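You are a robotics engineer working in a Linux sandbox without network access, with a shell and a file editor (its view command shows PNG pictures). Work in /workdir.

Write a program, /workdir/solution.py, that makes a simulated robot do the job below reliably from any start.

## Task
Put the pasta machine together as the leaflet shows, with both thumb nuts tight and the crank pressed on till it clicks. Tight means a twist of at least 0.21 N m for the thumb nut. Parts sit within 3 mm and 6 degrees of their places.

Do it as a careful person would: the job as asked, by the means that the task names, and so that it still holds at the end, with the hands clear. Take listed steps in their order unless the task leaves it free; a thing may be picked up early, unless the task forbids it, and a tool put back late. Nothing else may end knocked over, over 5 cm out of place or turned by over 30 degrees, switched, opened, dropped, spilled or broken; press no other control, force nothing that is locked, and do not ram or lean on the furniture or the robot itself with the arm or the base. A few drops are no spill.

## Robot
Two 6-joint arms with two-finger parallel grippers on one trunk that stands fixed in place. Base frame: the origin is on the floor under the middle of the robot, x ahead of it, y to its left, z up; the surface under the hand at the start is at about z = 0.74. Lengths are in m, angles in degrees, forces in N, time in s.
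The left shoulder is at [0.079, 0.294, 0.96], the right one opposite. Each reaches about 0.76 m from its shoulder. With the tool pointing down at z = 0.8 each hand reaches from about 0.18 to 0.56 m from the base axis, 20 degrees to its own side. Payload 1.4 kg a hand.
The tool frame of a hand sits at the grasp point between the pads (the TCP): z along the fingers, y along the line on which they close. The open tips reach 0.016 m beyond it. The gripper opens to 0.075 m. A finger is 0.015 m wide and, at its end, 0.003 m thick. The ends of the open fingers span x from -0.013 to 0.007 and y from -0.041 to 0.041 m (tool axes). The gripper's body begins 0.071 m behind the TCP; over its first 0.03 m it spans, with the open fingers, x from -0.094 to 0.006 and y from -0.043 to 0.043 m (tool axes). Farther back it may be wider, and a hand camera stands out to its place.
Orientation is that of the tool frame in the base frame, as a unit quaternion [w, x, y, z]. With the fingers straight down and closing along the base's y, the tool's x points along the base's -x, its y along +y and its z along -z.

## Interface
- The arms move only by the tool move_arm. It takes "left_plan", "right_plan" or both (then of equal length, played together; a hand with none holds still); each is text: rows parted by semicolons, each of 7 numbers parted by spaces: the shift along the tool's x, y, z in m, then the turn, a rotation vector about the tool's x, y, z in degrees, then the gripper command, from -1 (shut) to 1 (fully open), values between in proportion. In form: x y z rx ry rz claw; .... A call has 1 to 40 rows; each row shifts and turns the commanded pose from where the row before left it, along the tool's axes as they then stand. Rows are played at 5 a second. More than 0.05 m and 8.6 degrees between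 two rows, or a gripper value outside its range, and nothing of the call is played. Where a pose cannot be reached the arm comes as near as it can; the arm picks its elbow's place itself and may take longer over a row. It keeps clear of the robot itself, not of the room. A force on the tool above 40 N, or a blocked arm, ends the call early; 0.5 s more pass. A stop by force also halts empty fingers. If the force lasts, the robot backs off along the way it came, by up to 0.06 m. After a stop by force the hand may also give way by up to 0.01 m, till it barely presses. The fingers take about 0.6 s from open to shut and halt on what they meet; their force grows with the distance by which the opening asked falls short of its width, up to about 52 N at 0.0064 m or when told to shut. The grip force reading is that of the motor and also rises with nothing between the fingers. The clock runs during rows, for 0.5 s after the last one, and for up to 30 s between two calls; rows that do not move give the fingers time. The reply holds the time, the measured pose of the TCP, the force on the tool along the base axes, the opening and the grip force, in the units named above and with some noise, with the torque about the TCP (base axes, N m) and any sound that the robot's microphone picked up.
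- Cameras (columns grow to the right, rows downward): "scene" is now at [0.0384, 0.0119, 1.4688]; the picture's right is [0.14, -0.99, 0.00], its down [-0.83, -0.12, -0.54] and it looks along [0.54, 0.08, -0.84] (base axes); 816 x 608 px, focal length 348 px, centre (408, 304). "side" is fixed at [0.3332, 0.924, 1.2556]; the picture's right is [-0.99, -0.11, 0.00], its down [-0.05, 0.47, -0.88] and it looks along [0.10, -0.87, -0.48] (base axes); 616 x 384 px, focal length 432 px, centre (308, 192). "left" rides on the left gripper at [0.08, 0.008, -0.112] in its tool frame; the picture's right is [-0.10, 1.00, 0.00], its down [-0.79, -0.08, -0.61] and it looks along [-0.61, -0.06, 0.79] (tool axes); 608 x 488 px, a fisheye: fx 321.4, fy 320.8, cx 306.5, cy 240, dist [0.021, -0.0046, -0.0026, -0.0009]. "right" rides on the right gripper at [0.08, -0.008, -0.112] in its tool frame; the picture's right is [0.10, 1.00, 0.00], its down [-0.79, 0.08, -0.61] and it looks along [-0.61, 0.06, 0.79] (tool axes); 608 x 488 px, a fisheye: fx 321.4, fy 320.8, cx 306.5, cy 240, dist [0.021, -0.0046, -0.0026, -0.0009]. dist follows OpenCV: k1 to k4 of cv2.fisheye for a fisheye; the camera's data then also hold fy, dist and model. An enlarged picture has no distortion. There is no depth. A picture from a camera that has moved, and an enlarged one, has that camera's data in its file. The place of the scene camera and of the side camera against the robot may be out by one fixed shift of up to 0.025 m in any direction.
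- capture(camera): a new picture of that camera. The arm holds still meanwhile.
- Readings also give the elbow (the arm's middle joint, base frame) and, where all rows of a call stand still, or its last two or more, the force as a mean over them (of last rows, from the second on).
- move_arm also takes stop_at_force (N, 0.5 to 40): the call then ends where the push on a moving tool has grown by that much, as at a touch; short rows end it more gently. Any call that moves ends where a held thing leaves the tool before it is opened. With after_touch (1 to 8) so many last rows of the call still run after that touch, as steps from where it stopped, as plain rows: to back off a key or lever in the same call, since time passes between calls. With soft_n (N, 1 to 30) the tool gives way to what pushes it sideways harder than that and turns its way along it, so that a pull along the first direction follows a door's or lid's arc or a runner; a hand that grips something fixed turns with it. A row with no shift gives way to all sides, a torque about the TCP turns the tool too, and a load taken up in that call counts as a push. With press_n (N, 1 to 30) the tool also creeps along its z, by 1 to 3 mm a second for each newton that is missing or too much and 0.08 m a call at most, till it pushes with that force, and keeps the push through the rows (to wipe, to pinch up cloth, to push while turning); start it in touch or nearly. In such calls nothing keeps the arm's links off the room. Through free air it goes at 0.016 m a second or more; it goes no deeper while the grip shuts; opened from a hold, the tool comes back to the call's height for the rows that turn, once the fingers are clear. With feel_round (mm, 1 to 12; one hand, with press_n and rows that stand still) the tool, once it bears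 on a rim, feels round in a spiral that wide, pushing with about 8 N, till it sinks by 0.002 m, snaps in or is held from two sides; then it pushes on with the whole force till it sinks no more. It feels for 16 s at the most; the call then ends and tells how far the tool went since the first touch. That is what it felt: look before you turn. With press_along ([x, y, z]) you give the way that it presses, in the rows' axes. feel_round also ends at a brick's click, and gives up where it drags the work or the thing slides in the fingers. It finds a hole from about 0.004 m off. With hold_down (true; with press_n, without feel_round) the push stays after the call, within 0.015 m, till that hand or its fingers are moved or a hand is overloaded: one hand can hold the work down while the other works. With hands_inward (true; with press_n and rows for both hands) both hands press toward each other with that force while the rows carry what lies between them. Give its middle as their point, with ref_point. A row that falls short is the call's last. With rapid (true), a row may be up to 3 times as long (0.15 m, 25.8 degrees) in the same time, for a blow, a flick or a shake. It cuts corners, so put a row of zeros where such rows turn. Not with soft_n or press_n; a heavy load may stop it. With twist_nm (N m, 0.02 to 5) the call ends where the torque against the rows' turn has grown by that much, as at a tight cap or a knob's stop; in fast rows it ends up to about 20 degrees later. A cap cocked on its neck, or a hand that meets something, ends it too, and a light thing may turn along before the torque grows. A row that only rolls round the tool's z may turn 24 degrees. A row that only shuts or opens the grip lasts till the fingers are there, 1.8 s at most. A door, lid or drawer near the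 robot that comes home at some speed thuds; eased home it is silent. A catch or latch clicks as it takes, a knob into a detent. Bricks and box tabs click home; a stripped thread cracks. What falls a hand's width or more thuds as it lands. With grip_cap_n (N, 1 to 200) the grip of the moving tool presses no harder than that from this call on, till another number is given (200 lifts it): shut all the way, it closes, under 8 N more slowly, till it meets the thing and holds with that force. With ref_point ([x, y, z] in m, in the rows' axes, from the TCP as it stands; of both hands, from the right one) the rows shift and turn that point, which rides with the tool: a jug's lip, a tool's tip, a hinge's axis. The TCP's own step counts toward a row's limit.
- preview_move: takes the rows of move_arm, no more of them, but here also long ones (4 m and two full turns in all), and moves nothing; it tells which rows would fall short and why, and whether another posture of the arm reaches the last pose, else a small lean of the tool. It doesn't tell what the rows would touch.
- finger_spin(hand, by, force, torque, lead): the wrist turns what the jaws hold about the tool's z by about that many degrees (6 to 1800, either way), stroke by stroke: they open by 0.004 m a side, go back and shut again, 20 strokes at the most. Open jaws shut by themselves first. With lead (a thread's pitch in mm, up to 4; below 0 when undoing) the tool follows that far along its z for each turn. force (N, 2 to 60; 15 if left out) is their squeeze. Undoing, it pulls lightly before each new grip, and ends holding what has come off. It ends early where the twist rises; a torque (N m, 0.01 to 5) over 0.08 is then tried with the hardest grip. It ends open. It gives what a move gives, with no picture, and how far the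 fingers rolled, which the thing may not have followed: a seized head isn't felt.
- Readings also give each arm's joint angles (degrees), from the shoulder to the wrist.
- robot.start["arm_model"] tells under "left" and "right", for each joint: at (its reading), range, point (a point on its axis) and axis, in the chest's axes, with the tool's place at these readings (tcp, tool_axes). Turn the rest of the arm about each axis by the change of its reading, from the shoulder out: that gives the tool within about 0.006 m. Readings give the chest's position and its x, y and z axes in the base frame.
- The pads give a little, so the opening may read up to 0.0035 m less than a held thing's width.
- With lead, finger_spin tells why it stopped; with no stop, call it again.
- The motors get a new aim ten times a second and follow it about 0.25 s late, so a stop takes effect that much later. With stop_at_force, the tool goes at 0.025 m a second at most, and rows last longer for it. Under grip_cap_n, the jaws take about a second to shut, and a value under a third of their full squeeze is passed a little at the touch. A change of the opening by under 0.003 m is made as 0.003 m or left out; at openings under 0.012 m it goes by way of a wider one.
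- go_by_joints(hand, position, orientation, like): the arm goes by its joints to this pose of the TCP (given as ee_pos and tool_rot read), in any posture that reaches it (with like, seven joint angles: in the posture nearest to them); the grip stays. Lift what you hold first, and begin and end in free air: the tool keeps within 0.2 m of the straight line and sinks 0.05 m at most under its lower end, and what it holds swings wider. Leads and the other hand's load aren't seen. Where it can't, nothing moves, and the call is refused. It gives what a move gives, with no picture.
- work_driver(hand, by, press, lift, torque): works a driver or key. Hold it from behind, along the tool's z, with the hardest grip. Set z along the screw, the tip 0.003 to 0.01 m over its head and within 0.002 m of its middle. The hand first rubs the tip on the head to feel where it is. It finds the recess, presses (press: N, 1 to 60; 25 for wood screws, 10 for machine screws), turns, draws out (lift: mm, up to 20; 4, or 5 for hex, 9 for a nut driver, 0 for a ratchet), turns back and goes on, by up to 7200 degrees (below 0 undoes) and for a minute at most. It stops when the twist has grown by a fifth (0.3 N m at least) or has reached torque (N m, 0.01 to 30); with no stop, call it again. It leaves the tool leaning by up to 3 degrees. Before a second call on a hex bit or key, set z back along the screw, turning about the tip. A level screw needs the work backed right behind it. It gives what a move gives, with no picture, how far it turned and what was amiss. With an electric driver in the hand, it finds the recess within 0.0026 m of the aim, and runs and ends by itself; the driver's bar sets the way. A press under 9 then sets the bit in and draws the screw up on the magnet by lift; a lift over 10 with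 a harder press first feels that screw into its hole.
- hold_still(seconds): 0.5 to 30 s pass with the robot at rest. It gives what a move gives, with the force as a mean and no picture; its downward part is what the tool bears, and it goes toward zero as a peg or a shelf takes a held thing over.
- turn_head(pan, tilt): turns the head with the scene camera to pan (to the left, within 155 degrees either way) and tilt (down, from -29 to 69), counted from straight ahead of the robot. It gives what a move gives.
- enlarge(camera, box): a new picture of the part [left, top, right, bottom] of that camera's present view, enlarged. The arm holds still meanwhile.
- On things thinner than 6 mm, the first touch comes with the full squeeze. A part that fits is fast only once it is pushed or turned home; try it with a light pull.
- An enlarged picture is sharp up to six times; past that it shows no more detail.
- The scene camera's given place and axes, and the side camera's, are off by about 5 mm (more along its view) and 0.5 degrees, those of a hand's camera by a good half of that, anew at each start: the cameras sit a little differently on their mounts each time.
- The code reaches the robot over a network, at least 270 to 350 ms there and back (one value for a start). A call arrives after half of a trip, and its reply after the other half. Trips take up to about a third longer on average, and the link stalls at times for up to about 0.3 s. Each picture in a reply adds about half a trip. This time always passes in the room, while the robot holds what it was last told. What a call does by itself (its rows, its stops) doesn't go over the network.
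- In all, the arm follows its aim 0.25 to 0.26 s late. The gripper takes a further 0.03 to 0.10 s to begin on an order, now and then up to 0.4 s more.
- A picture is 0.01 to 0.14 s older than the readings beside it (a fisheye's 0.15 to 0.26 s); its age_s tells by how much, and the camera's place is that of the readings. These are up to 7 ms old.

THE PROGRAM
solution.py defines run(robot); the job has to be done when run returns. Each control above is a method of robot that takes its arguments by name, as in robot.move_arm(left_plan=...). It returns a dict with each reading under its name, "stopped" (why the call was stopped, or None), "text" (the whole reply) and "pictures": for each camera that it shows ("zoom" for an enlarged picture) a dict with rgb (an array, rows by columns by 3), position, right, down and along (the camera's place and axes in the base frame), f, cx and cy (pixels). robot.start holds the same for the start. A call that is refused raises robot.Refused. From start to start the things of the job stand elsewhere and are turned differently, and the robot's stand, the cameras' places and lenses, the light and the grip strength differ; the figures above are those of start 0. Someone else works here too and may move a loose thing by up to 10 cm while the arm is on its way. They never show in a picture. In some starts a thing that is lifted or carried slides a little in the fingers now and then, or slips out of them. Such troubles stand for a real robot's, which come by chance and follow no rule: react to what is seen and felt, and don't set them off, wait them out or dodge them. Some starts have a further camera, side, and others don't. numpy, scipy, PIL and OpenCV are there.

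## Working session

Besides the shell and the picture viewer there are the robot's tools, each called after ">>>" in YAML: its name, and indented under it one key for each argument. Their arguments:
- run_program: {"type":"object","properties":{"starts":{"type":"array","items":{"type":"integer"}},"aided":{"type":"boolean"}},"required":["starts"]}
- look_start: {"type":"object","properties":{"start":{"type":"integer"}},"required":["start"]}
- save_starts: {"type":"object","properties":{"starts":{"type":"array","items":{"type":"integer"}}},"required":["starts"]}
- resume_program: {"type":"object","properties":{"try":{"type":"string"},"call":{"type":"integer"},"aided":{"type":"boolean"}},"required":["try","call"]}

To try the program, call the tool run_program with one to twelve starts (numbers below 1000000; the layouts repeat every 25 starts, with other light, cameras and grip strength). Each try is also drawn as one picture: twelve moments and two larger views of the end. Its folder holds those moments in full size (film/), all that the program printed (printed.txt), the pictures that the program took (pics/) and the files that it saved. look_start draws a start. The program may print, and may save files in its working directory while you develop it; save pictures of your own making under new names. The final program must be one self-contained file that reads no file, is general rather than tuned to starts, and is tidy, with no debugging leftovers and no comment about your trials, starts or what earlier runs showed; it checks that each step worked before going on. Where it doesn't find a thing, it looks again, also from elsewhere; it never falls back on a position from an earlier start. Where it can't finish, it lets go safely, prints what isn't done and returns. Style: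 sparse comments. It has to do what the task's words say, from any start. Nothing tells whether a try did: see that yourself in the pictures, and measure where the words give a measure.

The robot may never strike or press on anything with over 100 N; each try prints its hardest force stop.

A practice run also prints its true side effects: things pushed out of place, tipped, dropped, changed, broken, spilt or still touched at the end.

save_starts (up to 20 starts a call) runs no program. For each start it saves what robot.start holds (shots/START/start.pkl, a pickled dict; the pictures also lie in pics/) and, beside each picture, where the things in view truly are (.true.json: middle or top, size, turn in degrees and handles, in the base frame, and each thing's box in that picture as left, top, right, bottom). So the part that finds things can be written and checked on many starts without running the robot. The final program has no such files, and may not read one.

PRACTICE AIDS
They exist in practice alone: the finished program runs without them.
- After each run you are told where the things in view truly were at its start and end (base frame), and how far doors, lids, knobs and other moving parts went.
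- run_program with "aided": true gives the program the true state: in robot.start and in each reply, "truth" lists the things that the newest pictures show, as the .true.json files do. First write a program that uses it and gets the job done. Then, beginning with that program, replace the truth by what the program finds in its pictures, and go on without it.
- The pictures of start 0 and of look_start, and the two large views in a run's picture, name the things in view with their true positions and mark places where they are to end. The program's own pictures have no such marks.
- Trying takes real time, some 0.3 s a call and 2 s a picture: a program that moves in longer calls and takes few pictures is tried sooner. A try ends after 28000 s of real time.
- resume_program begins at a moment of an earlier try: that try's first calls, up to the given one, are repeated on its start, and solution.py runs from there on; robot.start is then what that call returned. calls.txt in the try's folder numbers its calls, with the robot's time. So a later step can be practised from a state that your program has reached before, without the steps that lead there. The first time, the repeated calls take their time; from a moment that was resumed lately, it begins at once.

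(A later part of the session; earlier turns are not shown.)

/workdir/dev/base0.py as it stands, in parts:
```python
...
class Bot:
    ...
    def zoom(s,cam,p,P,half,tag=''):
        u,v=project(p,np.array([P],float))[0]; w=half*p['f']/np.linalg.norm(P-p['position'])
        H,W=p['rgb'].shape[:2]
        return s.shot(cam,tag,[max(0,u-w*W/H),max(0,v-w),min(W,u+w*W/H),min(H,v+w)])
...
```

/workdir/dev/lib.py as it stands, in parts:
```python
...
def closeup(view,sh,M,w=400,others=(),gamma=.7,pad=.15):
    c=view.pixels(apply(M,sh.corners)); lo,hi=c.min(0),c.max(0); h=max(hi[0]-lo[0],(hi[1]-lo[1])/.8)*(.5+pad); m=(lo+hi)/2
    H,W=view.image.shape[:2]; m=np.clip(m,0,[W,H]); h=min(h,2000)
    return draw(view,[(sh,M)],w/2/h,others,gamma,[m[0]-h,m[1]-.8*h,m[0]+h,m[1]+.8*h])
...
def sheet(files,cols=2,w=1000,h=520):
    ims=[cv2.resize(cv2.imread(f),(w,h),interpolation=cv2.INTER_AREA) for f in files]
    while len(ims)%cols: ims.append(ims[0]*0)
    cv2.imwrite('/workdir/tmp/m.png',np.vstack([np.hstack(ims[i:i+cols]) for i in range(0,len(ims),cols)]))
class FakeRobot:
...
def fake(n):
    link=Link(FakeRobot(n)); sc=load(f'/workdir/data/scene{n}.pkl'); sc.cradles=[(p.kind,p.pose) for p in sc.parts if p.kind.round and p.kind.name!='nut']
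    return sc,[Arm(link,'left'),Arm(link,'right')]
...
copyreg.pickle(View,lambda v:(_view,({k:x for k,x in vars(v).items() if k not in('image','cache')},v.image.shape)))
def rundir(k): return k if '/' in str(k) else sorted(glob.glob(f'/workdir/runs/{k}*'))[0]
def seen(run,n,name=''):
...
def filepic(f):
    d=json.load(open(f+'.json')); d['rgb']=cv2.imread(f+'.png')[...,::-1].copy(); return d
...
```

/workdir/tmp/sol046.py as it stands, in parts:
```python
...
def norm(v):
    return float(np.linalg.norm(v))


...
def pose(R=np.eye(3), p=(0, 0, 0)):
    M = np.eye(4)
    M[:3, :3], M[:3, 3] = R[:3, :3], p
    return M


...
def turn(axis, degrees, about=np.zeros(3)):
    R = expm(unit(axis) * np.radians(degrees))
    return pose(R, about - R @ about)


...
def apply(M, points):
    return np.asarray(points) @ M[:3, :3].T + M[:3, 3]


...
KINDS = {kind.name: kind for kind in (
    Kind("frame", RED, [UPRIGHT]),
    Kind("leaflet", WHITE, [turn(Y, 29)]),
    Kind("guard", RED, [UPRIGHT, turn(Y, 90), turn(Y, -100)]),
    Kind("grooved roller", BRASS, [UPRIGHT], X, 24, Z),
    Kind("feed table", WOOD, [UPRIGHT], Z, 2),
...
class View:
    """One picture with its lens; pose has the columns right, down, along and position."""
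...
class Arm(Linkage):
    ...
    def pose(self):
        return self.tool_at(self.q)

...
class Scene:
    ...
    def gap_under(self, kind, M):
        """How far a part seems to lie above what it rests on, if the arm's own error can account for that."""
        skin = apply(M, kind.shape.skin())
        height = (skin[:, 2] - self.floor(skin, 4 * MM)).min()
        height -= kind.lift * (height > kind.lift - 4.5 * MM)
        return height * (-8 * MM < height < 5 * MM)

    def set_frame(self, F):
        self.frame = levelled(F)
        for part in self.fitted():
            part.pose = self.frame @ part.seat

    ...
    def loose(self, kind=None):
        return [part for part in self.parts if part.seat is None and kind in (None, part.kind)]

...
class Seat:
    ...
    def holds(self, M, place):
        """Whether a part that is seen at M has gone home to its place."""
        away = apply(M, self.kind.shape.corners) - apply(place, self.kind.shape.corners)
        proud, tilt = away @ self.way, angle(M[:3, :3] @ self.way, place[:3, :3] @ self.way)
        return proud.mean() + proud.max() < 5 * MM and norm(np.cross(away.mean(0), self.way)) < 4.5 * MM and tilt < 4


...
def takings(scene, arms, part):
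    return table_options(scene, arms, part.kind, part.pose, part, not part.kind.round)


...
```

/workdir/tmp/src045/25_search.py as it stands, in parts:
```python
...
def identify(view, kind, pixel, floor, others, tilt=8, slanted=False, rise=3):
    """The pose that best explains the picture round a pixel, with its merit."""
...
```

>>> run_program:
  starts: [169,146,147,145,163,128,132,143]

```text
start 169: the program ran to its end; ended at 1237 s after 622 calls; force stops 0; side effects: none; picture: runs/046_start169/film.png
truly, at the start (base frame, m): pasta machine frame middle [0.558, 0.144, 0.823], turned 174.0 degrees; drive roller middle [0.511, 0.435, 0.769], turned 2.0 degrees; smooth roller middle [0.573, 0.444, 0.769], turned 2.0 degrees; grooved roller middle [0.635, 0.446, 0.769], turned 2.0 degrees; grooved roller middle [0.696, 0.448, 0.769], turned 2.0 degrees; gear middle [0.429, 0.543, 0.764], turned 2.0 degrees; gear middle [0.431, 0.491, 0.764], turned 2.0 degrees; gear middle [0.433, 0.439, 0.764], turned 2.0 degrees; gear middle [0.435, 0.387, 0.764], turned 2.0 degrees; bearing block middle [0.438, -0.193, 0.763], turned -39.0 degrees; bearing block middle [0.456, -0.044, 0.754], turned 147.0 degrees; bearing block middle [0.52, -0.098, 0.763], turned -21.0 degrees; bearing block middle [0.472, -0.292, 0.763], turned 11.0 degrees; keeper bar middle [0.702, -0.077, 0.754], turned -149.0 degrees; keeper bar middle [0.679, -0.195, 0.756], turned -90.0 degrees; feed table middle [0.551, -0.192, 0.762], turned 154.0 degrees
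truly, at the end (base frame, m): pasta machine frame middle [0.494, 0.111, 0.823], turned 81.0 degrees; drive roller middle [0.481, 0.135, 0.82], turned -9.0 degrees; smooth roller middle [0.479, 0.129, 0.851], turned -9.0 degrees; grooved roller middle [0.55, 0.118, 0.82], turned -9.0 degrees; grooved roller middle [0.551, 0.118, 0.851], turned 171.0 degrees; gear middle [0.538, 0.039, 0.85], turned -9.0 degrees; gear middle [0.538, 0.039, 0.82], turned -9.0 degrees; gear middle [0.467, 0.049, 0.85], turned -9.0 degrees; gear middle [0.468, 0.05, 0.82], turned -9.0 degrees; bearing block middle [0.469, 0.063, 0.872], turned -99.0 degrees; bearing block middle [0.56, 0.182, 0.872], turned 81.0 degrees; bearing block middle [0.489, 0.193, 0.872], turned -100.0 degrees; bearing block middle [0.541, 0.052, 0.872], turned 82.0 degrees; keeper bar middle [0.622, -0.075, 0.754], turned -156.0 degrees; keeper bar middle [0.504, 0.057, 0.889], turned -98.0 degrees; feed table middle [0.551, -0.192, 0.762], turned 154.0 degrees
Setback: the keeper lies otherwise than planned for.
Setback: no way to fit the crank side keeper.
Setback: the keeper lies otherwise than planned for.
Setback: the keeper lies otherwise than planned for.
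Setback: the keeper lies otherwise than planned for.
Setback: the keeper lies otherwise than planned for.
Setback: the keeper lies otherwise than planned for.
Setback: the keeper lies otherwise than planned for.
Setback: the keeper lies otherwise than planned for.
Setback: the keeper lies otherwise than planned for.
Setback: the keeper lies otherwise than planned for.
Setback: the keeper lies otherwise than planned for.
Setback: the keeper lies otherwise than planned for.
Not done: crank side keeper, gear side nut, crank side nut, feed table, guard, crank.

start 146: the program ran to its end; ended at 1785 s after 997 calls; force stops 0; side effects: none; picture: runs/046_start146/film.png
truly, at the start (base frame, m): pasta machine frame middle [0.436, -0.118, 0.823], turned 80.0 degrees; drive roller middle [0.373, 0.196, 0.769], turned 2.0 degrees; smooth roller middle [0.435, 0.204, 0.769], turned 2.0 degrees; grooved roller middle [0.497, 0.206, 0.769], turned 2.0 degrees; grooved roller middle [0.559, 0.208, 0.769], turned 2.0 degrees; gear middle [0.292, 0.305, 0.764], turned 2.0 degrees; gear middle [0.293, 0.253, 0.764], turned 2.0 degrees; gear middle [0.295, 0.201, 0.764], turned 2.0 degrees; gear middle [0.296, 0.149, 0.764], turned 2.0 degrees; bearing block middle [0.29, -0.518, 0.763], turned -168.0 degrees; bearing block middle [0.329, -0.293, 0.754], turned 49.0 degrees; bearing block middle [0.461, -0.295, 0.754], turned 138.0 degrees; bearing block middle [0.44, -0.506, 0.763], turned 142.0 degrees; keeper bar middle [0.533, -0.369, 0.756], turned 113.0 degrees; keeper bar middle [0.492, -0.448, 0.756], turned -89.0 degrees; feed table middle [0.249, -0.341, 0.754], turned -99.0 degrees
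truly, at the end (base frame, m): pasta machine frame middle [0.37, -0.114, 0.823], turned -112.0 degrees; drive roller middle [0.379, -0.14, 0.82], turned 158.0 degrees; smooth roller middle [0.381, -0.134, 0.851], turned -22.0 degrees; grooved roller middle [0.314, -0.108, 0.82], turned -22.0 degrees; grooved roller middle [0.313, -0.107, 0.851], turned -22.0 degrees; gear middle [0.343, -0.035, 0.82], turned -22.0 degrees; gear middle [0.41, -0.06, 0.85], turned -22.0 degrees; gear middle [0.41, -0.06, 0.82], turned 158.0 degrees; gear middle [0.342, -0.034, 0.85], turned -22.0 degrees; bearing block middle [0.289, -0.169, 0.872], turned -112.0 degrees; bearing block middle [0.337, -0.046, 0.872], turned 69.0 degrees; bearing block middle [0.356, -0.196, 0.872], turned -112.0 degrees; bearing block middle [0.405, -0.073, 0.872], turned 69.0 degrees; keeper bar middle [0.372, -0.06, 0.889], turned 69.0 degrees; keeper bar middle [0.322, -0.182, 0.889], turned -112.0 degrees; feed table middle [0.436, -0.156, 0.829], turned -112.0 degrees
Setback: the keeper was not gripped.
The pasta machine is assembled.

start 147: the program ran to its end; ended at 1719 s after 898 calls; force stops 0; side effects: none; picture: runs/046_start147/film.png
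truly, at the start (base frame, m): pasta machine frame middle [0.315, 0.116, 0.823], turned -82.0 degrees; drive roller middle [0.306, 0.451, 0.769], turned 6.0 degrees; smooth roller middle [0.367, 0.464, 0.769], turned 6.0 degrees; grooved roller middle [0.428, 0.471, 0.769], turned 6.0 degrees; grooved roller middle [0.49, 0.477, 0.769], turned 6.0 degrees; gear middle [0.216, 0.554, 0.764], turned 6.0 degrees; gear middle [0.222, 0.503, 0.764], turned 6.0 degrees; gear middle [0.227, 0.451, 0.764], turned 6.0 degrees; gear middle [0.233, 0.399, 0.764], turned 6.0 degrees; bearing block middle [0.248, -0.177, 0.763], turned -153.0 degrees; bearing block middle [0.477, -0.208, 0.763], turned 72.0 degrees; bearing block middle [0.461, -0.034, 0.75], turned 43.0 degrees; bearing block middle [0.297, -0.095, 0.763], turned 10.0 degrees; keeper bar middle [0.516, -0.064, 0.756], turned -163.0 degrees; keeper bar middle [0.464, -0.168, 0.756], turned -92.0 degrees; feed table middle [0.344, -0.131, 0.763], turned -92.0 degrees
truly, at the end (base frame, m): pasta machine frame middle [0.315, 0.116, 0.823], turned -82.0 degrees; drive roller middle [0.336, 0.098, 0.82], turned 8.0 degrees; smooth roller middle [0.334, 0.104, 0.851], turned -172.0 degrees; grooved roller middle [0.263, 0.093, 0.851], turned 8.0 degrees; grooved roller middle [0.264, 0.093, 0.82], turned 8.0 degrees; gear middle [0.324, 0.183, 0.82], turned 8.0 degrees; gear middle [0.253, 0.172, 0.82], turned -172.0 degrees; gear middle [0.324, 0.183, 0.85], turned -172.0 degrees; gear middle [0.252, 0.172, 0.85], turned -172.0 degrees; bearing block middle [0.272, 0.028, 0.872], turned -82.0 degrees; bearing block middle [0.343, 0.038, 0.872], turned 98.0 degrees; bearing block middle [0.255, 0.159, 0.872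], turned -82.0 degrees; bearing block middle [0.326, 0.168, 0.872], turned -82.0 degrees; keeper bar middle [0.291, 0.163, 0.889], turned -82.0 degrees; keeper bar middle [0.309, 0.034, 0.889], turned -82.0 degrees; feed table middle [0.394, 0.112, 0.829], turned -83.0 degrees
The pasta machine is assembled.

start 145: the program ran to its end; ended at 2037 s after 1053 calls; force stops 0; side effects: none; picture: runs/046_start145/film.png
truly, at the start (base frame, m): pasta machine frame middle [0.446, 0.078, 0.823], turned 89.0 degrees; drive roller middle [0.381, 0.384, 0.769], turned 4.0 degrees; smooth roller middle [0.443, 0.395, 0.769], turned 4.0 degrees; grooved roller middle [0.505, 0.399, 0.769], turned 4.0 degrees; grooved roller middle [0.567, 0.403, 0.769], turned 4.0 degrees; gear middle [0.296, 0.49, 0.764], turned 4.0 degrees; gear middle [0.3, 0.438, 0.764], turned 4.0 degrees; gear middle [0.303, 0.386, 0.764], turned 4.0 degrees; gear middle [0.307, 0.334, 0.764], turned 4.0 degrees; bearing block middle [0.495, -0.359, 0.763], turned -26.0 degrees; bearing block middle [0.287, -0.096, 0.754], turned -133.0 degrees; bearing block middle [0.349, -0.141, 0.763], turned 103.0 degrees; bearing block middle [0.255, -0.284, 0.763], turned 159.0 degrees; keeper bar middle [0.431, -0.113, 0.756], turned 125.0 degrees; keeper bar middle [0.535, -0.245, 0.756], turned -119.0 degrees; feed table middle [0.374, -0.23, 0.76], turned 21.0 degrees
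truly, at the end (base frame, m): pasta machine frame middle [0.31, 0.087, 0.823], turned -96.0 degrees; drive roller middle [0.326, 0.065, 0.82], turned -6.0 degrees; smooth roller middle [0.326, 0.071, 0.851], turned 174.0 degrees; grooved roller middle [0.255, 0.077, 0.82], turned -6.0 degrees; grooved roller middle [0.254, 0.077, 0.851], turned -6.0 degrees; gear middle [0.262, 0.156, 0.82], turned 174.0 degrees; gear middle [0.262, 0.156, 0.85], turned -6.0 degrees; gear middle [0.334, 0.15, 0.85], turned 174.0 degrees; gear middle [0.334, 0.15, 0.82], turned 174.0 degrees; bearing block middle [0.332, 0.137, 0.872], turned -95.0 degrees; bearing block middle [0.261, 0.143, 0.872], turned -96.0 degrees; bearing block middle [0.32, 0.005, 0.872], turned 85.0 degrees; bearing block middle [0.248, 0.012, 0.872], turned -96.0 degrees; keeper bar middle [0.283, 0.008, 0.889], turned 85.0 degrees; keeper bar middle [0.296, 0.14, 0.889], turned -96.0 degrees; feed table middle [0.386, 0.065, 0.829], turned 84.0 degrees
Setback: no way to fit the guard.
Setback: the left arm was stopped: stopped in row 4 (left hand): the held thing left the tool; the commanded pose is now the measured one.
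Setback: the guard has slipped out of the hand.
The pasta machine is assembled.

start 163: the program ran to its end; ended at 2110 s after 1104 calls; force stops 0; side effects: none; picture: runs/046_start163/film.png
truly, at the start (base frame, m): pasta machine frame middle [0.336, -0.005, 0.823], turned 24.0 degrees; drive roller middle [0.327, 0.349, 0.769], turned 3.0 degrees; smooth roller middle [0.389, 0.358, 0.769], turned 3.0 degrees; grooved roller middle [0.451, 0.361, 0.769], turned 3.0 degrees; grooved roller middle [0.513, 0.364, 0.769], turned 3.0 degrees; gear middle [0.245, 0.457, 0.764], turned 3.0 degrees; gear middle [0.247, 0.405, 0.764], turned 3.0 degrees; gear middle [0.249, 0.353, 0.764], turned 3.0 degrees; gear middle [0.252, 0.301, 0.764], turned 3.0 degrees; bearing block middle [0.413, -0.376, 0.763], turned 115.0 degrees; bearing block middle [0.171, -0.336, 0.75], turned 175.0 degrees; bearing block middle [0.239, -0.293, 0.763], turned -91.0 degrees; bearing block middle [0.321, -0.308, 0.763], turned -36.0 degrees; keeper bar middle [0.5, -0.167, 0.753], turned -90.0 degrees; keeper bar middle [0.471, -0.299, 0.756], turned 72.0 degrees; feed table middle [0.325, -0.22, 0.763], turned -126.0 degrees
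truly, at the end (base frame, m): pasta machine frame middle [0.342, 0.0, 0.823], turned -101.0 degrees; drive roller middle [0.355, -0.024, 0.82], turned 169.0 degrees; smooth roller middle [0.356, -0.018, 0.851], turned -11.0 degrees; grooved roller middle [0.285, -0.004, 0.851], turned -11.0 degrees; grooved roller middle [0.286, -0.005, 0.82], turned -11.0 degrees; gear middle [0.372, 0.06, 0.82], turned 169.0 degrees; gear middle [0.302, 0.073, 0.82], turned -11.0 degrees; gear middle [0.301, 0.074, 0.85], turned -11.0 degrees; gear middle [0.372, 0.06, 0.85], turned -11.0 degrees; bearing block middle [0.298, 0.061, 0.872], turned 79.0 degrees; bearing block middle [0.369, 0.047, 0.872], turned -101.0 degrees; bearing block middle [0.273, -0.068, 0.872], turned -102.0 degrees; bearing block middle [0.343, -0.082, 0.872], turned 79.0 degrees; keeper bar middle [0.333, 0.054, 0.889], turned -101.0 degrees; keeper bar middle [0.307, -0.075, 0.889], turned 79.0 degrees; feed table middle [0.415, -0.029, 0.829], turned -101.0 degrees
Setback: the lower back roller does not go in.
Setback: the right arm was stopped: stopped in row 1 (right hand): the held thing left the tool; the commanded pose is now the measured one.
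Setback: the nut has slipped out of the hand.
The pasta machine is assembled.

start 128: the program ran to its end; ended at 2056 s after 1093 calls; force stops 0; side effects: none; picture: runs/046_start128/film.png
truly, at the start (base frame, m): pasta machine frame middle [0.422, 0.182, 0.823], turned 171.0 degrees; drive roller middle [0.361, 0.494, 0.769], turned 6.0 degrees; smooth roller middle [0.422, 0.506, 0.769], turned 6.0 degrees; grooved roller middle [0.484, 0.513, 0.769], turned 6.0 degrees; grooved roller middle [0.546, 0.519, 0.769], turned 6.0 degrees; gear middle [0.273, 0.597, 0.764], turned 6.0 degrees; gear middle [0.278, 0.545, 0.764], turned 6.0 degrees; gear middle [0.283, 0.493, 0.764], turned 6.0 degrees; gear middle [0.288, 0.442, 0.764], turned 6.0 degrees; bearing block middle [0.285, -0.011, 0.763], turned -48.0 degrees; bearing block middle [0.421, -0.127, 0.763], turned -135.0 degrees; bearing block middle [0.283, -0.148, 0.763], turned 13.0 degrees; bearing block middle [0.207, -0.117, 0.751], turned 80.0 degrees; keeper bar middle [0.525, -0.038, 0.756], turned 117.0 degrees; keeper bar middle [0.505, -0.104, 0.756], turned -90.0 degrees; feed table middle [0.363, -0.025, 0.759], turned -117.0 degrees
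truly, at the end (base frame, m): pasta machine frame middle [0.329, 0.187, 0.823], turned -98.0 degrees; drive roller middle [0.344, 0.164, 0.82], turned 172.0 degrees; smooth roller middle [0.344, 0.17, 0.851], turned -7.0 degrees; grooved roller middle [0.273, 0.179, 0.82], turned -8.0 degrees; grooved roller middle [0.273, 0.179, 0.851], turned -8.0 degrees; gear middle [0.283, 0.258, 0.85], turned -8.0 degrees; gear middle [0.355, 0.249, 0.85], turned -7.0 degrees; gear middle [0.355, 0.249, 0.82], turned 172.0 degrees; gear middle [0.284, 0.258, 0.82], turned -8.0 degrees; bearing block middle [0.282, 0.245, 0.872], turned -98.0 degrees; bearing block middle [0.264, 0.114, 0.872], turned -98.0 degrees; bearing block middle [0.353, 0.235, 0.872], turned 82.0 degrees; bearing block middle [0.335, 0.104, 0.872], turned -98.0 degrees; keeper bar middle [0.3, 0.109, 0.889], turned 82.0 degrees; keeper bar middle [0.317, 0.24, 0.889], turned -97.0 degrees; feed table middle [0.404, 0.163, 0.829], turned 82.0 degrees
Setback: the nut lies otherwise than planned for.
Setback: the gear is not where it was seen.
The pasta machine is assembled.

start 132: the program ran to its end; ended at 1801 s after 1009 calls; force stops 0; side effects: none; picture: runs/046_start132/film.png
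truly, at the start (base frame, m): pasta machine frame middle [0.426, -0.08, 0.823], turned -165.0 degrees; drive roller middle [0.407, 0.239, 0.769], turned 2.0 degrees; smooth roller middle [0.469, 0.247, 0.769], turned 2.0 degrees; grooved roller middle [0.531, 0.249, 0.769], turned 2.0 degrees; grooved roller middle [0.593, 0.252, 0.769], turned 2.0 degrees; gear middle [0.325, 0.348, 0.764], turned 2.0 degrees; gear middle [0.327, 0.296, 0.764], turned 2.0 degrees; gear middle [0.329, 0.244, 0.764], turned 2.0 degrees; gear middle [0.331, 0.192, 0.764], turned 2.0 degrees; bearing block middle [0.631, -0.249, 0.754], turned 85.0 degrees; bearing block middle [0.368, -0.338, 0.763], turned 164.0 degrees; bearing block middle [0.492, -0.242, 0.754], turned 38.0 degrees; bearing block middle [0.532, -0.484, 0.763], turned 167.0 degrees; keeper bar middle [0.551, -0.294, 0.756], turned -5.0 degrees; keeper bar middle [0.569, -0.387, 0.756], turned -90.0 degrees; feed table middle [0.451, -0.373, 0.763], turned -77.0 degrees
truly, at the end (base frame, m): pasta machine frame middle [0.39, -0.042, 0.823], turned -100.0 degrees; drive roller middle [0.403, -0.066, 0.82], turned -10.0 degrees; smooth roller middle [0.404, -0.06, 0.851], turned -10.0 degrees; grooved roller middle [0.334, -0.048, 0.82], turned -10.0 degrees; grooved roller middle [0.333, -0.048, 0.851], turned -10.0 degrees; gear middle [0.348, 0.03, 0.82], turned -10.0 degrees; gear middle [0.418, 0.018, 0.85], turned -10.0 degrees; gear middle [0.347, 0.031, 0.85], turned -10.0 degrees; gear middle [0.419, 0.018, 0.82], turned -10.0 degrees; bearing block middle [0.416, 0.005, 0.872], turned 80.0 degrees; bearing block middle [0.322, -0.113, 0.872], turned -100.0 degrees; bearing block middle [0.392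, -0.125, 0.872], turned 80.0 degrees; bearing block middle [0.345, 0.018, 0.872], turned -100.0 degrees; keeper bar middle [0.356, -0.118, 0.889], turned -100.0 degrees; keeper bar middle [0.381, 0.011, 0.889], turned -100.0 degrees; feed table middle [0.463, -0.071, 0.829], turned 80.0 degrees
Setback: the block is not where it was seen.
The pasta machine is assembled.

start 143: the program ran to its end; ended at 2039 s after 1018 calls; force stops 0; side effects: none; picture: runs/046_start143/film.png
truly, at the start (base frame, m): pasta machine frame middle [0.527, 0.161, 0.823], turned 179.0 degrees; drive roller middle [0.421, 0.433, 0.769], turned 5.0 degrees; smooth roller middle [0.482, 0.445, 0.769], turned 5.0 degrees; grooved roller middle [0.544, 0.45, 0.769], turned 5.0 degrees; grooved roller middle [0.606, 0.455, 0.769], turned 5.0 degrees; gear middle [0.334, 0.538, 0.764], turned 5.0 degrees; gear middle [0.338, 0.486, 0.764], turned 5.0 degrees; gear middle [0.343, 0.434, 0.764], turned 5.0 degrees; gear middle [0.347, 0.383, 0.764], turned 5.0 degrees; bearing block middle [0.352, -0.068, 0.763], turned 16.0 degrees; bearing block middle [0.383, -0.208, 0.763], turned -159.0 degrees; bearing block middle [0.441, -0.047, 0.754], turned -126.0 degrees; bearing block middle [0.254, -0.318, 0.75], turned 171.0 degrees; keeper bar middle [0.549, -0.054, 0.755], turned -114.0 degrees; keeper bar middle [0.592, -0.212, 0.756], turned 80.0 degrees; feed table middle [0.398, -0.138, 0.761], turned 176.0 degrees
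truly, at the end (base frame, m): pasta machine frame middle [0.4, 0.13, 0.823], turned -109.0 degrees; drive roller middle [0.41, 0.104, 0.82], turned 161.0 degrees; smooth roller middle [0.411, 0.11, 0.851], turned -19.0 degrees; grooved roller middle [0.343, 0.132, 0.82], turned -19.0 degrees; grooved roller middle [0.343, 0.132, 0.851], turned -19.0 degrees; gear middle [0.436, 0.185, 0.85], turned -19.0 degrees; gear middle [0.368, 0.208, 0.85], turned -19.0 degrees; gear middle [0.369, 0.207, 0.82], turned -19.0 degrees; gear middle [0.437, 0.186, 0.82], turned 161.0 degrees; bearing block middle [0.365, 0.195, 0.872], turned -109.0 degrees; bearing block middle [0.433, 0.173, 0.872], turned -108.0 degrees; bearing block middle [0.391, 0.047, 0.872], turned -109.0 degrees; bearing block middle [0.322, 0.07, 0.872], turned -109.0 degrees; keeper bar middle [0.4, 0.184, 0.889], turned -108.0 degrees; keeper bar middle [0.356, 0.059, 0.889], turned 71.0 degrees; feed table middle [0.469, 0.091, 0.829], turned 72.0 degrees
Setback: the nut lies otherwise than planned for.
Setback: no way to fit the guard.
Setback: the left arm was stopped: something is in its way.
Setback: the left arm was stopped: something is in its way.
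The pasta machine is assembled.
```

```bash
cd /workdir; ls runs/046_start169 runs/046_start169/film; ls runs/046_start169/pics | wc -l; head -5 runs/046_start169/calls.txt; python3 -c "
from PIL import Image
print(Image.open('runs/046_start146/film.png').size)"
```

```text
runs/046_start169:
calls.txt
film
film.png
pics
printed.txt
solution.py

runs/046_start169/film:
00_0s.png
01_78s.png
02_117s.png
03_173s.png
04_248s.png
05_323s.png
06_429s.png
07_594s.png
08_818s.png
09_963s.png
10_1094s.png
11_1237s.png
300
1 8.1 s move_arm
2 11.0 s move_arm
3 11.3 s capture
4 32.6 s move_arm
5 33.8 s move_arm
(1280, 1000)
```

View /workdir/runs/046_start146/film.png

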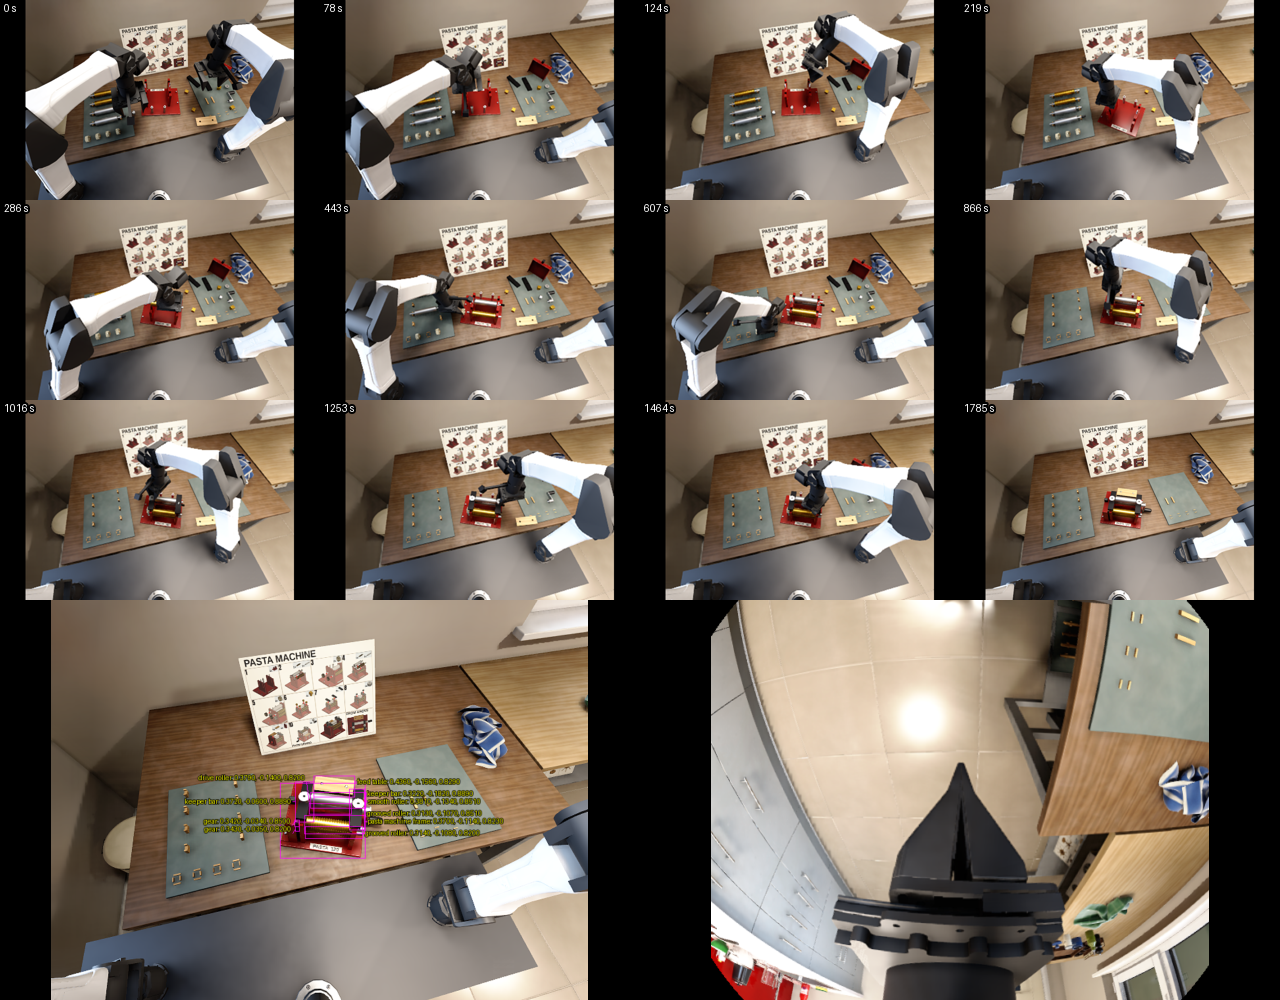

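```bash
cd /workdir; cat > dev/ends.py <<'E'
import sys,glob,cv2,numpy as np
ims=[]
for d in sorted(sum((glob.glob(f'/workdir/runs/{k}*') for k in sys.argv[1].split(',')),[])):
    im=cv2.imread(sorted(glob.glob(d+'/film/*.png'))[-1]); b,g,r=np.float32(im).transpose(2,0,1)
    m=np.uint8((r>70)&(r>2.6*g)&(r>2.6*b)); m[:140]=0
    n,lab,st,c=cv2.connectedComponentsWithStats(cv2.dilate(m,np.ones((9,9))))
    x,y=c[1+st[1:,4].argmax()].astype(int); x=np.clip(x+12,100,im.shape[1]-100); y=np.clip(y-25,80,im.shape[0]-80)
    t=cv2.resize(im[y-80:y+80,x-100:x+100],(400,320),interpolation=cv2.INTER_CUBIC); cv2.putText(t,d.split('/')[-1],(4,16),0,.55,(255,255,0),2); ims.append(t)
while len(ims)%4: ims.append(ims[0]*0)
cv2.imwrite('/workdir/tmp/m.png',np.vstack([np.hstack(ims[i:i+4]) for i in range(0,len(ims),4)]))
E
rm -f tmp/m.png; python3 dev/ends.py 046; ls runs/046_start169/pics | tail -12; ls runs/046_start169/pics | head -5
```

```text
655_zoom.json
655_zoom.png
657_zoom.json
657_zoom.png
660_zoom.json
660_zoom.png
662_zoom.json
662_zoom.png
666_zoom.json
666_zoom.png
668_zoom.json
668_zoom.png
000_left.json
000_left.png
000_right.json
000_right.png
000_scene.json
```

View /workdir/tmp/m.png

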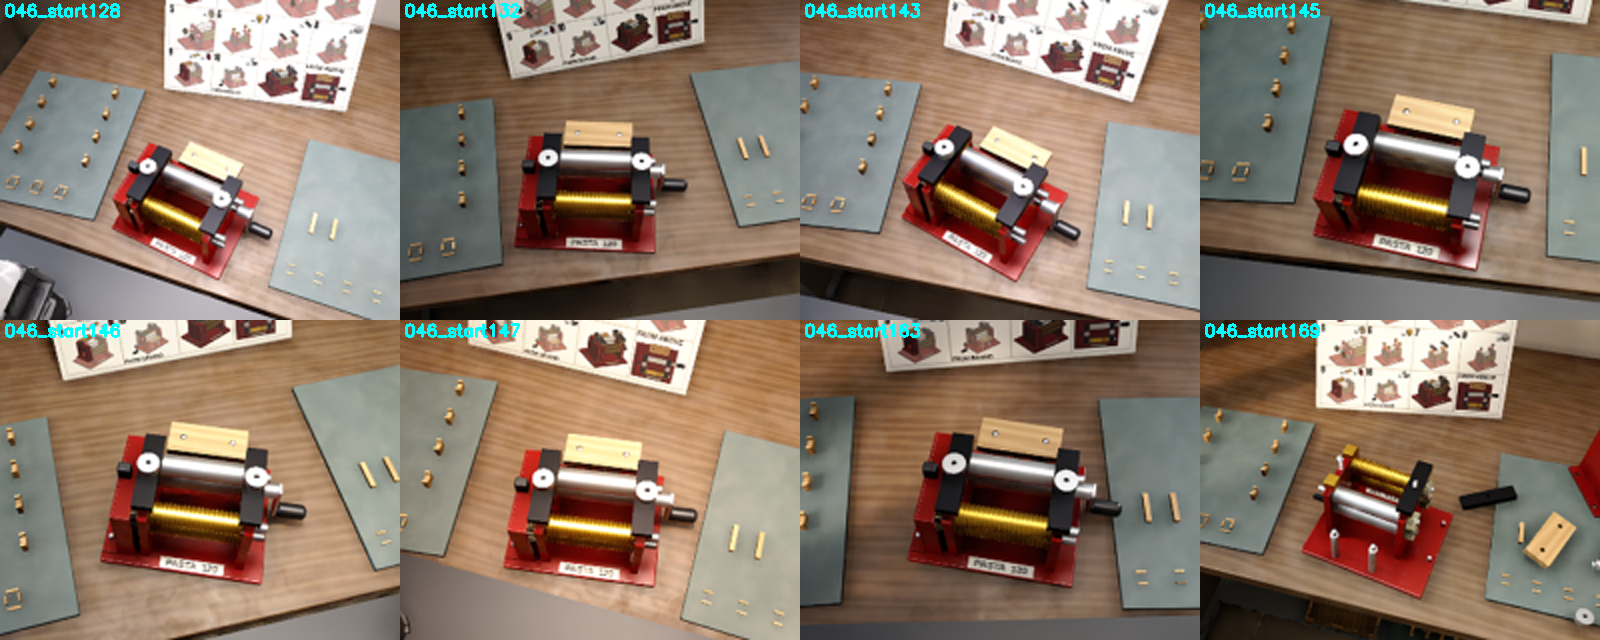

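```bash
cd /workdir; ls runs/046_start169/pics/*.png | sed 's/.*\///' | tr '\n' ' ' | cut -c1-2000 | tail -c 900; echo; tail -75 runs/046_start169/calls.txt | tr '\n' ';' | sed 's/move_arm/m/g' | cut -c1-1500; cat runs/046_start169/pics/668_zoom.json; python3 - <<'E'
import glob,cv2,numpy as np
fs=sorted(glob.glob('/workdir/runs/046_start169/pics/*zoom.png'))[-12:]
ims=[cv2.resize(cv2.imread(f),(380,300)) for f in fs]
for f,i in zip(fs,ims): cv2.putText(i,f[-12:-9],(4,16),0,.55,(255,255,0),2)
cv2.imwrite('/workdir/tmp/m.png',np.vstack([np.hstack(ims[i:i+4]) for i in range(0,12,4)]))
E
```

```text
 355_zoom.png 366_zoom.png 370_zoom.png 376_zoom.png 383_zoom.png 388_zoom.png 391_zoom.png 400_zoom.png 406_zoom.png 413_zoom.png 421_zoom.png 425_zoom.png 427_zoom.png 436_zoom.png 440_zoom.png 444_zoom.png 448_zoom.png 452_zoom.png 456_zoom.png 463_zoom.png 467_zoom.png 471_zoom.png 478_zoom.png 482_zoom.png 486_zoom.png 493_zoom.png 496_zoom.png 501_zoom.png 505_zoom.png 509_zoom.png 515_zoom.png 525_zoom.png 527_zoom.png 533_zoom.png 537_zoom.png 541_zoom.png 545_zoom.png 554_zoom.png 558_zoom.png 563_zoom.png 569_zoom.png 573_zoom.png 579_zoom.png 581_zoom.png 590_zoom.png 594_zoom.png 599_zoom.png 603_zoom.png 607_zoom.png 609_zoom.png 622_zoom.png 624_scene.png 625_zoom.png 626_zoom.png 627_zoom.png 628_zoom.png 629_zoom.png 630_zoom.png 634_zoom.png 639_zoom.png 641_zoom.png 646_zoom.png 650_zoom.png 655_zoom.png 657_zoom.png 660_zoom.png 662_zoom.png 666_zoom.png 668_zoom.png 

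548 1036.4 s m;549 1037.4 s m;550 1037.8 s enlarge;551 1039.4 s m;552 1040.4 s m;553 1041.9 s m;554 1042.9 s m;555 1043.3 s enlarge;556 1045.6 s m;557 1047.3 s m;558 1049.2 s m;559 1049.5 s enlarge;560 1051.1 s m;561 1052.4 s m;562 1054.2 s m;563 1054.5 s enlarge;564 1058.6 s m;565 1059.0 s enlarge;566 1066.8 s m;567 1067.9 s m;568 1068.9 s m;569 1070.2 s m;570 1071.3 s m;571 1072.9 s m;572 1074.3 s m;573 1078.4 s m;574 1080.0 s m;575 1081.7 s m;576 1084.5 s m;577 1084.9 s enlarge;578 1093.8 s m;579 1094.1 s capture;580 1094.6 s enlarge;581 1095.1 s enlarge;582 1095.6 s enlarge;583 1096.1 s enlarge;584 1096.6 s enlarge;585 1097.1 s enlarge;586 1123.5 s m;587 1126.0 s m;588 1127.0 s m;589 1127.3 s enlarge;590 1134.7 s m;591 1135.7 s m;592 1138.1 s m;593 1139.2 s m;594 1139.5 s enlarge;595 1149.4 s m;596 1149.7 s enlarge;597 1156.5 s m;598 1158.7 s m;599 1159.8 s m;600 1160.2 s enlarge;601 1169.1 s m;602 1170.1 s m;603 1171.1 s m;604 1171.4 s enlarge;605 1177.9 s m;606 1179.0 s m;607 1181.2 s m;608 1182.3 s m;609 1182.7 s enlarge;610 1191.5 s m;611 1191.9 s enlarge;612 1198.5 s m;613 1200.7 s m;614 1201.0 s enlarge;615 1210.5 s m;616 1210.8 s enlarge;617 1217.8 s m;618 1220.0 s m;619 1220.4 s enlarge;620 1229.0 s m;621 1229.3 s enlarge;622 1236.7 s m;
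{"position": [0.5795, -0.063, 0.959], "right": [0.9843, 0.0447, 0.171], "down": [0.0031, -0.9717, 0.2363], "along": [0.1768, -0.2321, -0.9565], "f": 694.3, "cx": 282.7, "cy": 460.8, "age_s": 0.198}
```

View /workdir/tmp/m.png

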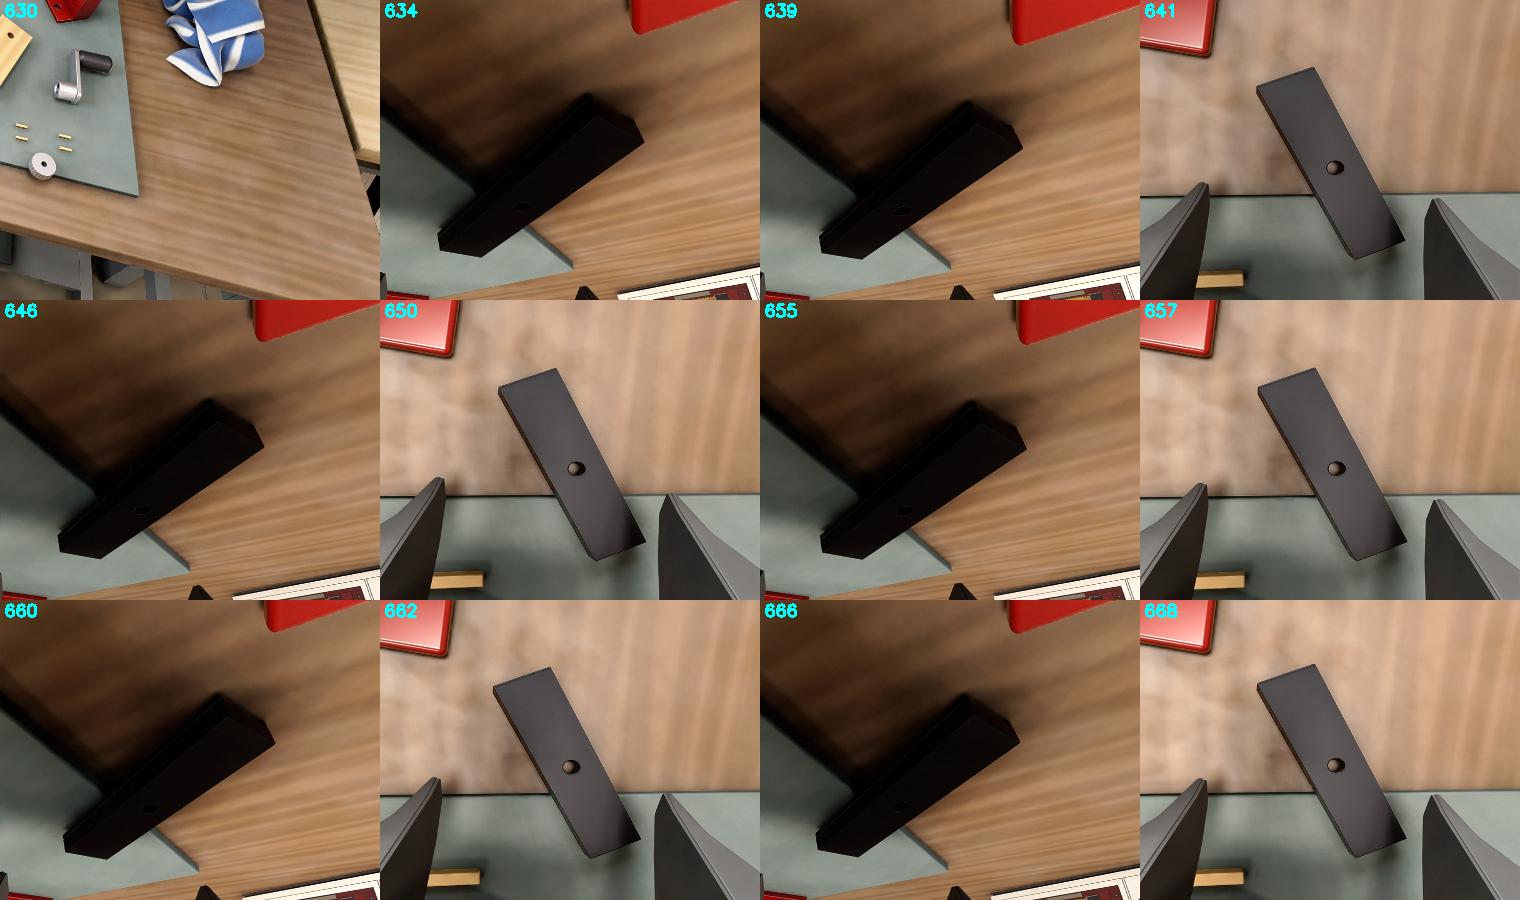

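```bash
cd /workdir; cat > /tmp/a.py <<'E'
from lib import *
sc,arms=fake(19); kind=KINDS['keeper']; sh=kind.shape
part=min(sc.loose(kind),key=lambda p:norm(p.middle-[0.70,-0.077,0.754]))
sc.parts=[p for p in sc.parts if p is part or p.kind.name in('guard','feed table','crank','nut')]
sc.set_frame(pose(turn(Z,81),(0.494,0.111,0.74)))
ims=[]
for n in (660,662,666,668):
    d=filepic(f'/workdir/runs/046_start169/pics/{n}_zoom'); print(n,d['position'],d['along'])
    v=View(d,np.array([85.,98,92]),True)
    px=np.array(v.image.shape[1::-1])*np.array([.45,.6] if n in(660,666) else [.5,.53])
    for tilt,sl in ((8,False),(15,True)):
        m,M=identify(v,kind,px,sc.floor,[],tilt,sl,6)
        print('  ',round(m,2),apply(M,sh.middle),'z',M[:3,2].round(2),'y',M[:3,1].round(2),'under',sc.gap_under(kind,M))
        part.pose=M; o=takings(sc,arms,part); print('     holds',o.holds.min(1),np.isfinite(o.holds).sum(1))
        ims.append(cv2.resize(closeup(v,sh,M,380),(380,300)))
cv2.imwrite('/workdir/tmp/m.png',np.vstack([np.hstack(ims[0::2]),np.hstack(ims[1::2])])[...,::-1])
E
rm -f tmp/m.png; ./py /tmp/a.py; sed -n '/^def identify/,/^def perched/p' src/25_search.py
```

```text
660 [0.4868, -0.0245, 0.8648] [0.8364, -0.467, -0.2868]
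   0.46 [ 0.6202 -0.0737  0.756 ] z [-0.01  0.12  0.99] y [-0.44  0.89 -0.11] under 0.0027017090718959302
     holds [    inf 12.4335] [ 0 12]
   0.26 [ 0.5985 -0.0565  0.7665] z [0.06 0.27 0.96] y [ 0.31 -0.92  0.24] under 0.0
     holds [    inf 13.0134] [0 2]
662 [0.5799, -0.0616, 0.9588] [0.1702, -0.2317, -0.9577]
   0.55 [ 0.6221 -0.0741  0.7626] z [-0.02  0.1   1.  ] y [-0.44  0.89 -0.1 ] under 0.0
     holds [   inf 11.462] [ 0 12]
   0.55 [ 0.6221 -0.0741  0.7626] z [-0.01  0.1   1.  ] y [ 0.44 -0.89  0.09] under 0.0
     holds [   inf 11.769] [ 0 13]
666 [0.4865, -0.0239, 0.8687] [0.8365, -0.4651, -0.2897]
   0.48 [ 0.6199 -0.0738  0.7563] z [-0.01  0.12  0.99] y [-0.44  0.89 -0.11] under 0.0029913051677425972
     holds [    inf 12.3843] [ 0 12]
   0.24 [ 0.5954 -0.0537  0.7685] z [0.1  0.31 0.95] y [ 0.27 -0.92  0.28] under 0.0049260423296557665
     holds [   inf 6.7964] [0 8]
668 [0.5795, -0.063, 0.959] [0.1768, -0.2321, -0.9565]
   0.55 [ 0.6219 -0.0741  0.7626] z [-0.02  0.1   1.  ] y [-0.44  0.89 -0.09] under 0.0
     holds [    inf 11.3436] [ 0 12]
   0.55 [ 0.6219 -0.0741  0.7627] z [-0.01  0.1   1.  ] y [ 0.44 -0.89  0.09] under 0.0
     holds [    inf 11.6663] [ 0 12]
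def identify(view, kind, pixel, floor, others, tilt=8, slanted=False, rise=3):
    """The pose that best explains the picture round a pixel, with its merit."""
    shape, trials = kind.shape, []
    view, ray = view.cropped(pixel, 1.1 * shape.size * view.scale(view.on_plane(pixel, MAT_Z)[0]) + 20), view.rays(pixel)
    pixel = view.pixels(view.pose[:3, 3] + ray)[0]
    near = [(s, M) for s, M in others if norm(view.pixels(apply(M, s.middle))[0] - pixel)
            < 0.6 * (s.size + shape.size) * view.scale(apply(M, s.middle))]
    for R in kind.slants(300) if slanted else kind.attitudes(6 if shape.size > 4 * kind.girth else 12):
        M, score = slide(view, shape, lying_at(view, kind, R, pixel, floor), 0.35 * shape.size, near)
        trials.append((score, R, M))
    trials.sort(key=lambda trial: -trial[0])
    trials = trials[:12] if slanted else trials[:3] + [
        t for rest in kind.rests for t in [t for t in trials if angle(t[1][2, :3], rest[2, :3]) < 1][:1 + view.glare]]
    best = (0.0, None)
    for _, R, M in {trial[0]: trial for trial in trials}.values():
        M = lying_at(view, kind, R, view.pixels(apply(M, shape.middle))[0], floor)
        found = fit(view, shape, M, (30, 30, rise, tilt, tilt, 15), near, blur=shape.size / 35, finest=shape.size / 300)
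        merit = merit_of(view, shape, found, near)
        if merit > best[0] and not overlaps(shape, shift(4 * MM * Z) @ found.pose, near):
            best = (merit, found.pose)
    return best


def flaws(view, kind, machine, others):
    """The pixels at which the machine's bodies look most as if a part of this kind lay on them."""
    scale = view.scale(machine[0][1][:3, 3])
    level = max(0, int(round(np.log2(kind.girth * scale / 10))))
    small, girth = view.halved(level), kind.girth * scale / 2 ** level
    where, field = np.nonzero(covered(small, machine)), np.zeros(small.image.shape[:2], np.float32)
    material = trace(machine + others, view.pose[:3, 3], small.rays(np.c_[where[::-1]]))[2]
    like, red = small.like(kind.colour)[where], small.like(RED)[where]
    field[where] = np.where(material == RED, (1 - red) * (0.4 + 0.6 * like), like * ~np.isin(material, (kind.colour, OTHER)) / 2)
    field = cv2.GaussianBlur(field, (0, 0), girth / 3)
    for _ in range(3):
        _, value, _, peak = cv2.minMaxLoc(field)
        cv2.circle(field, peak, int(1.5 * girth), 0, -1)
        if value > 0.15:
            yield np.array(peak) * 2.0 ** level


def perched(view, kind, machine, others):
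```

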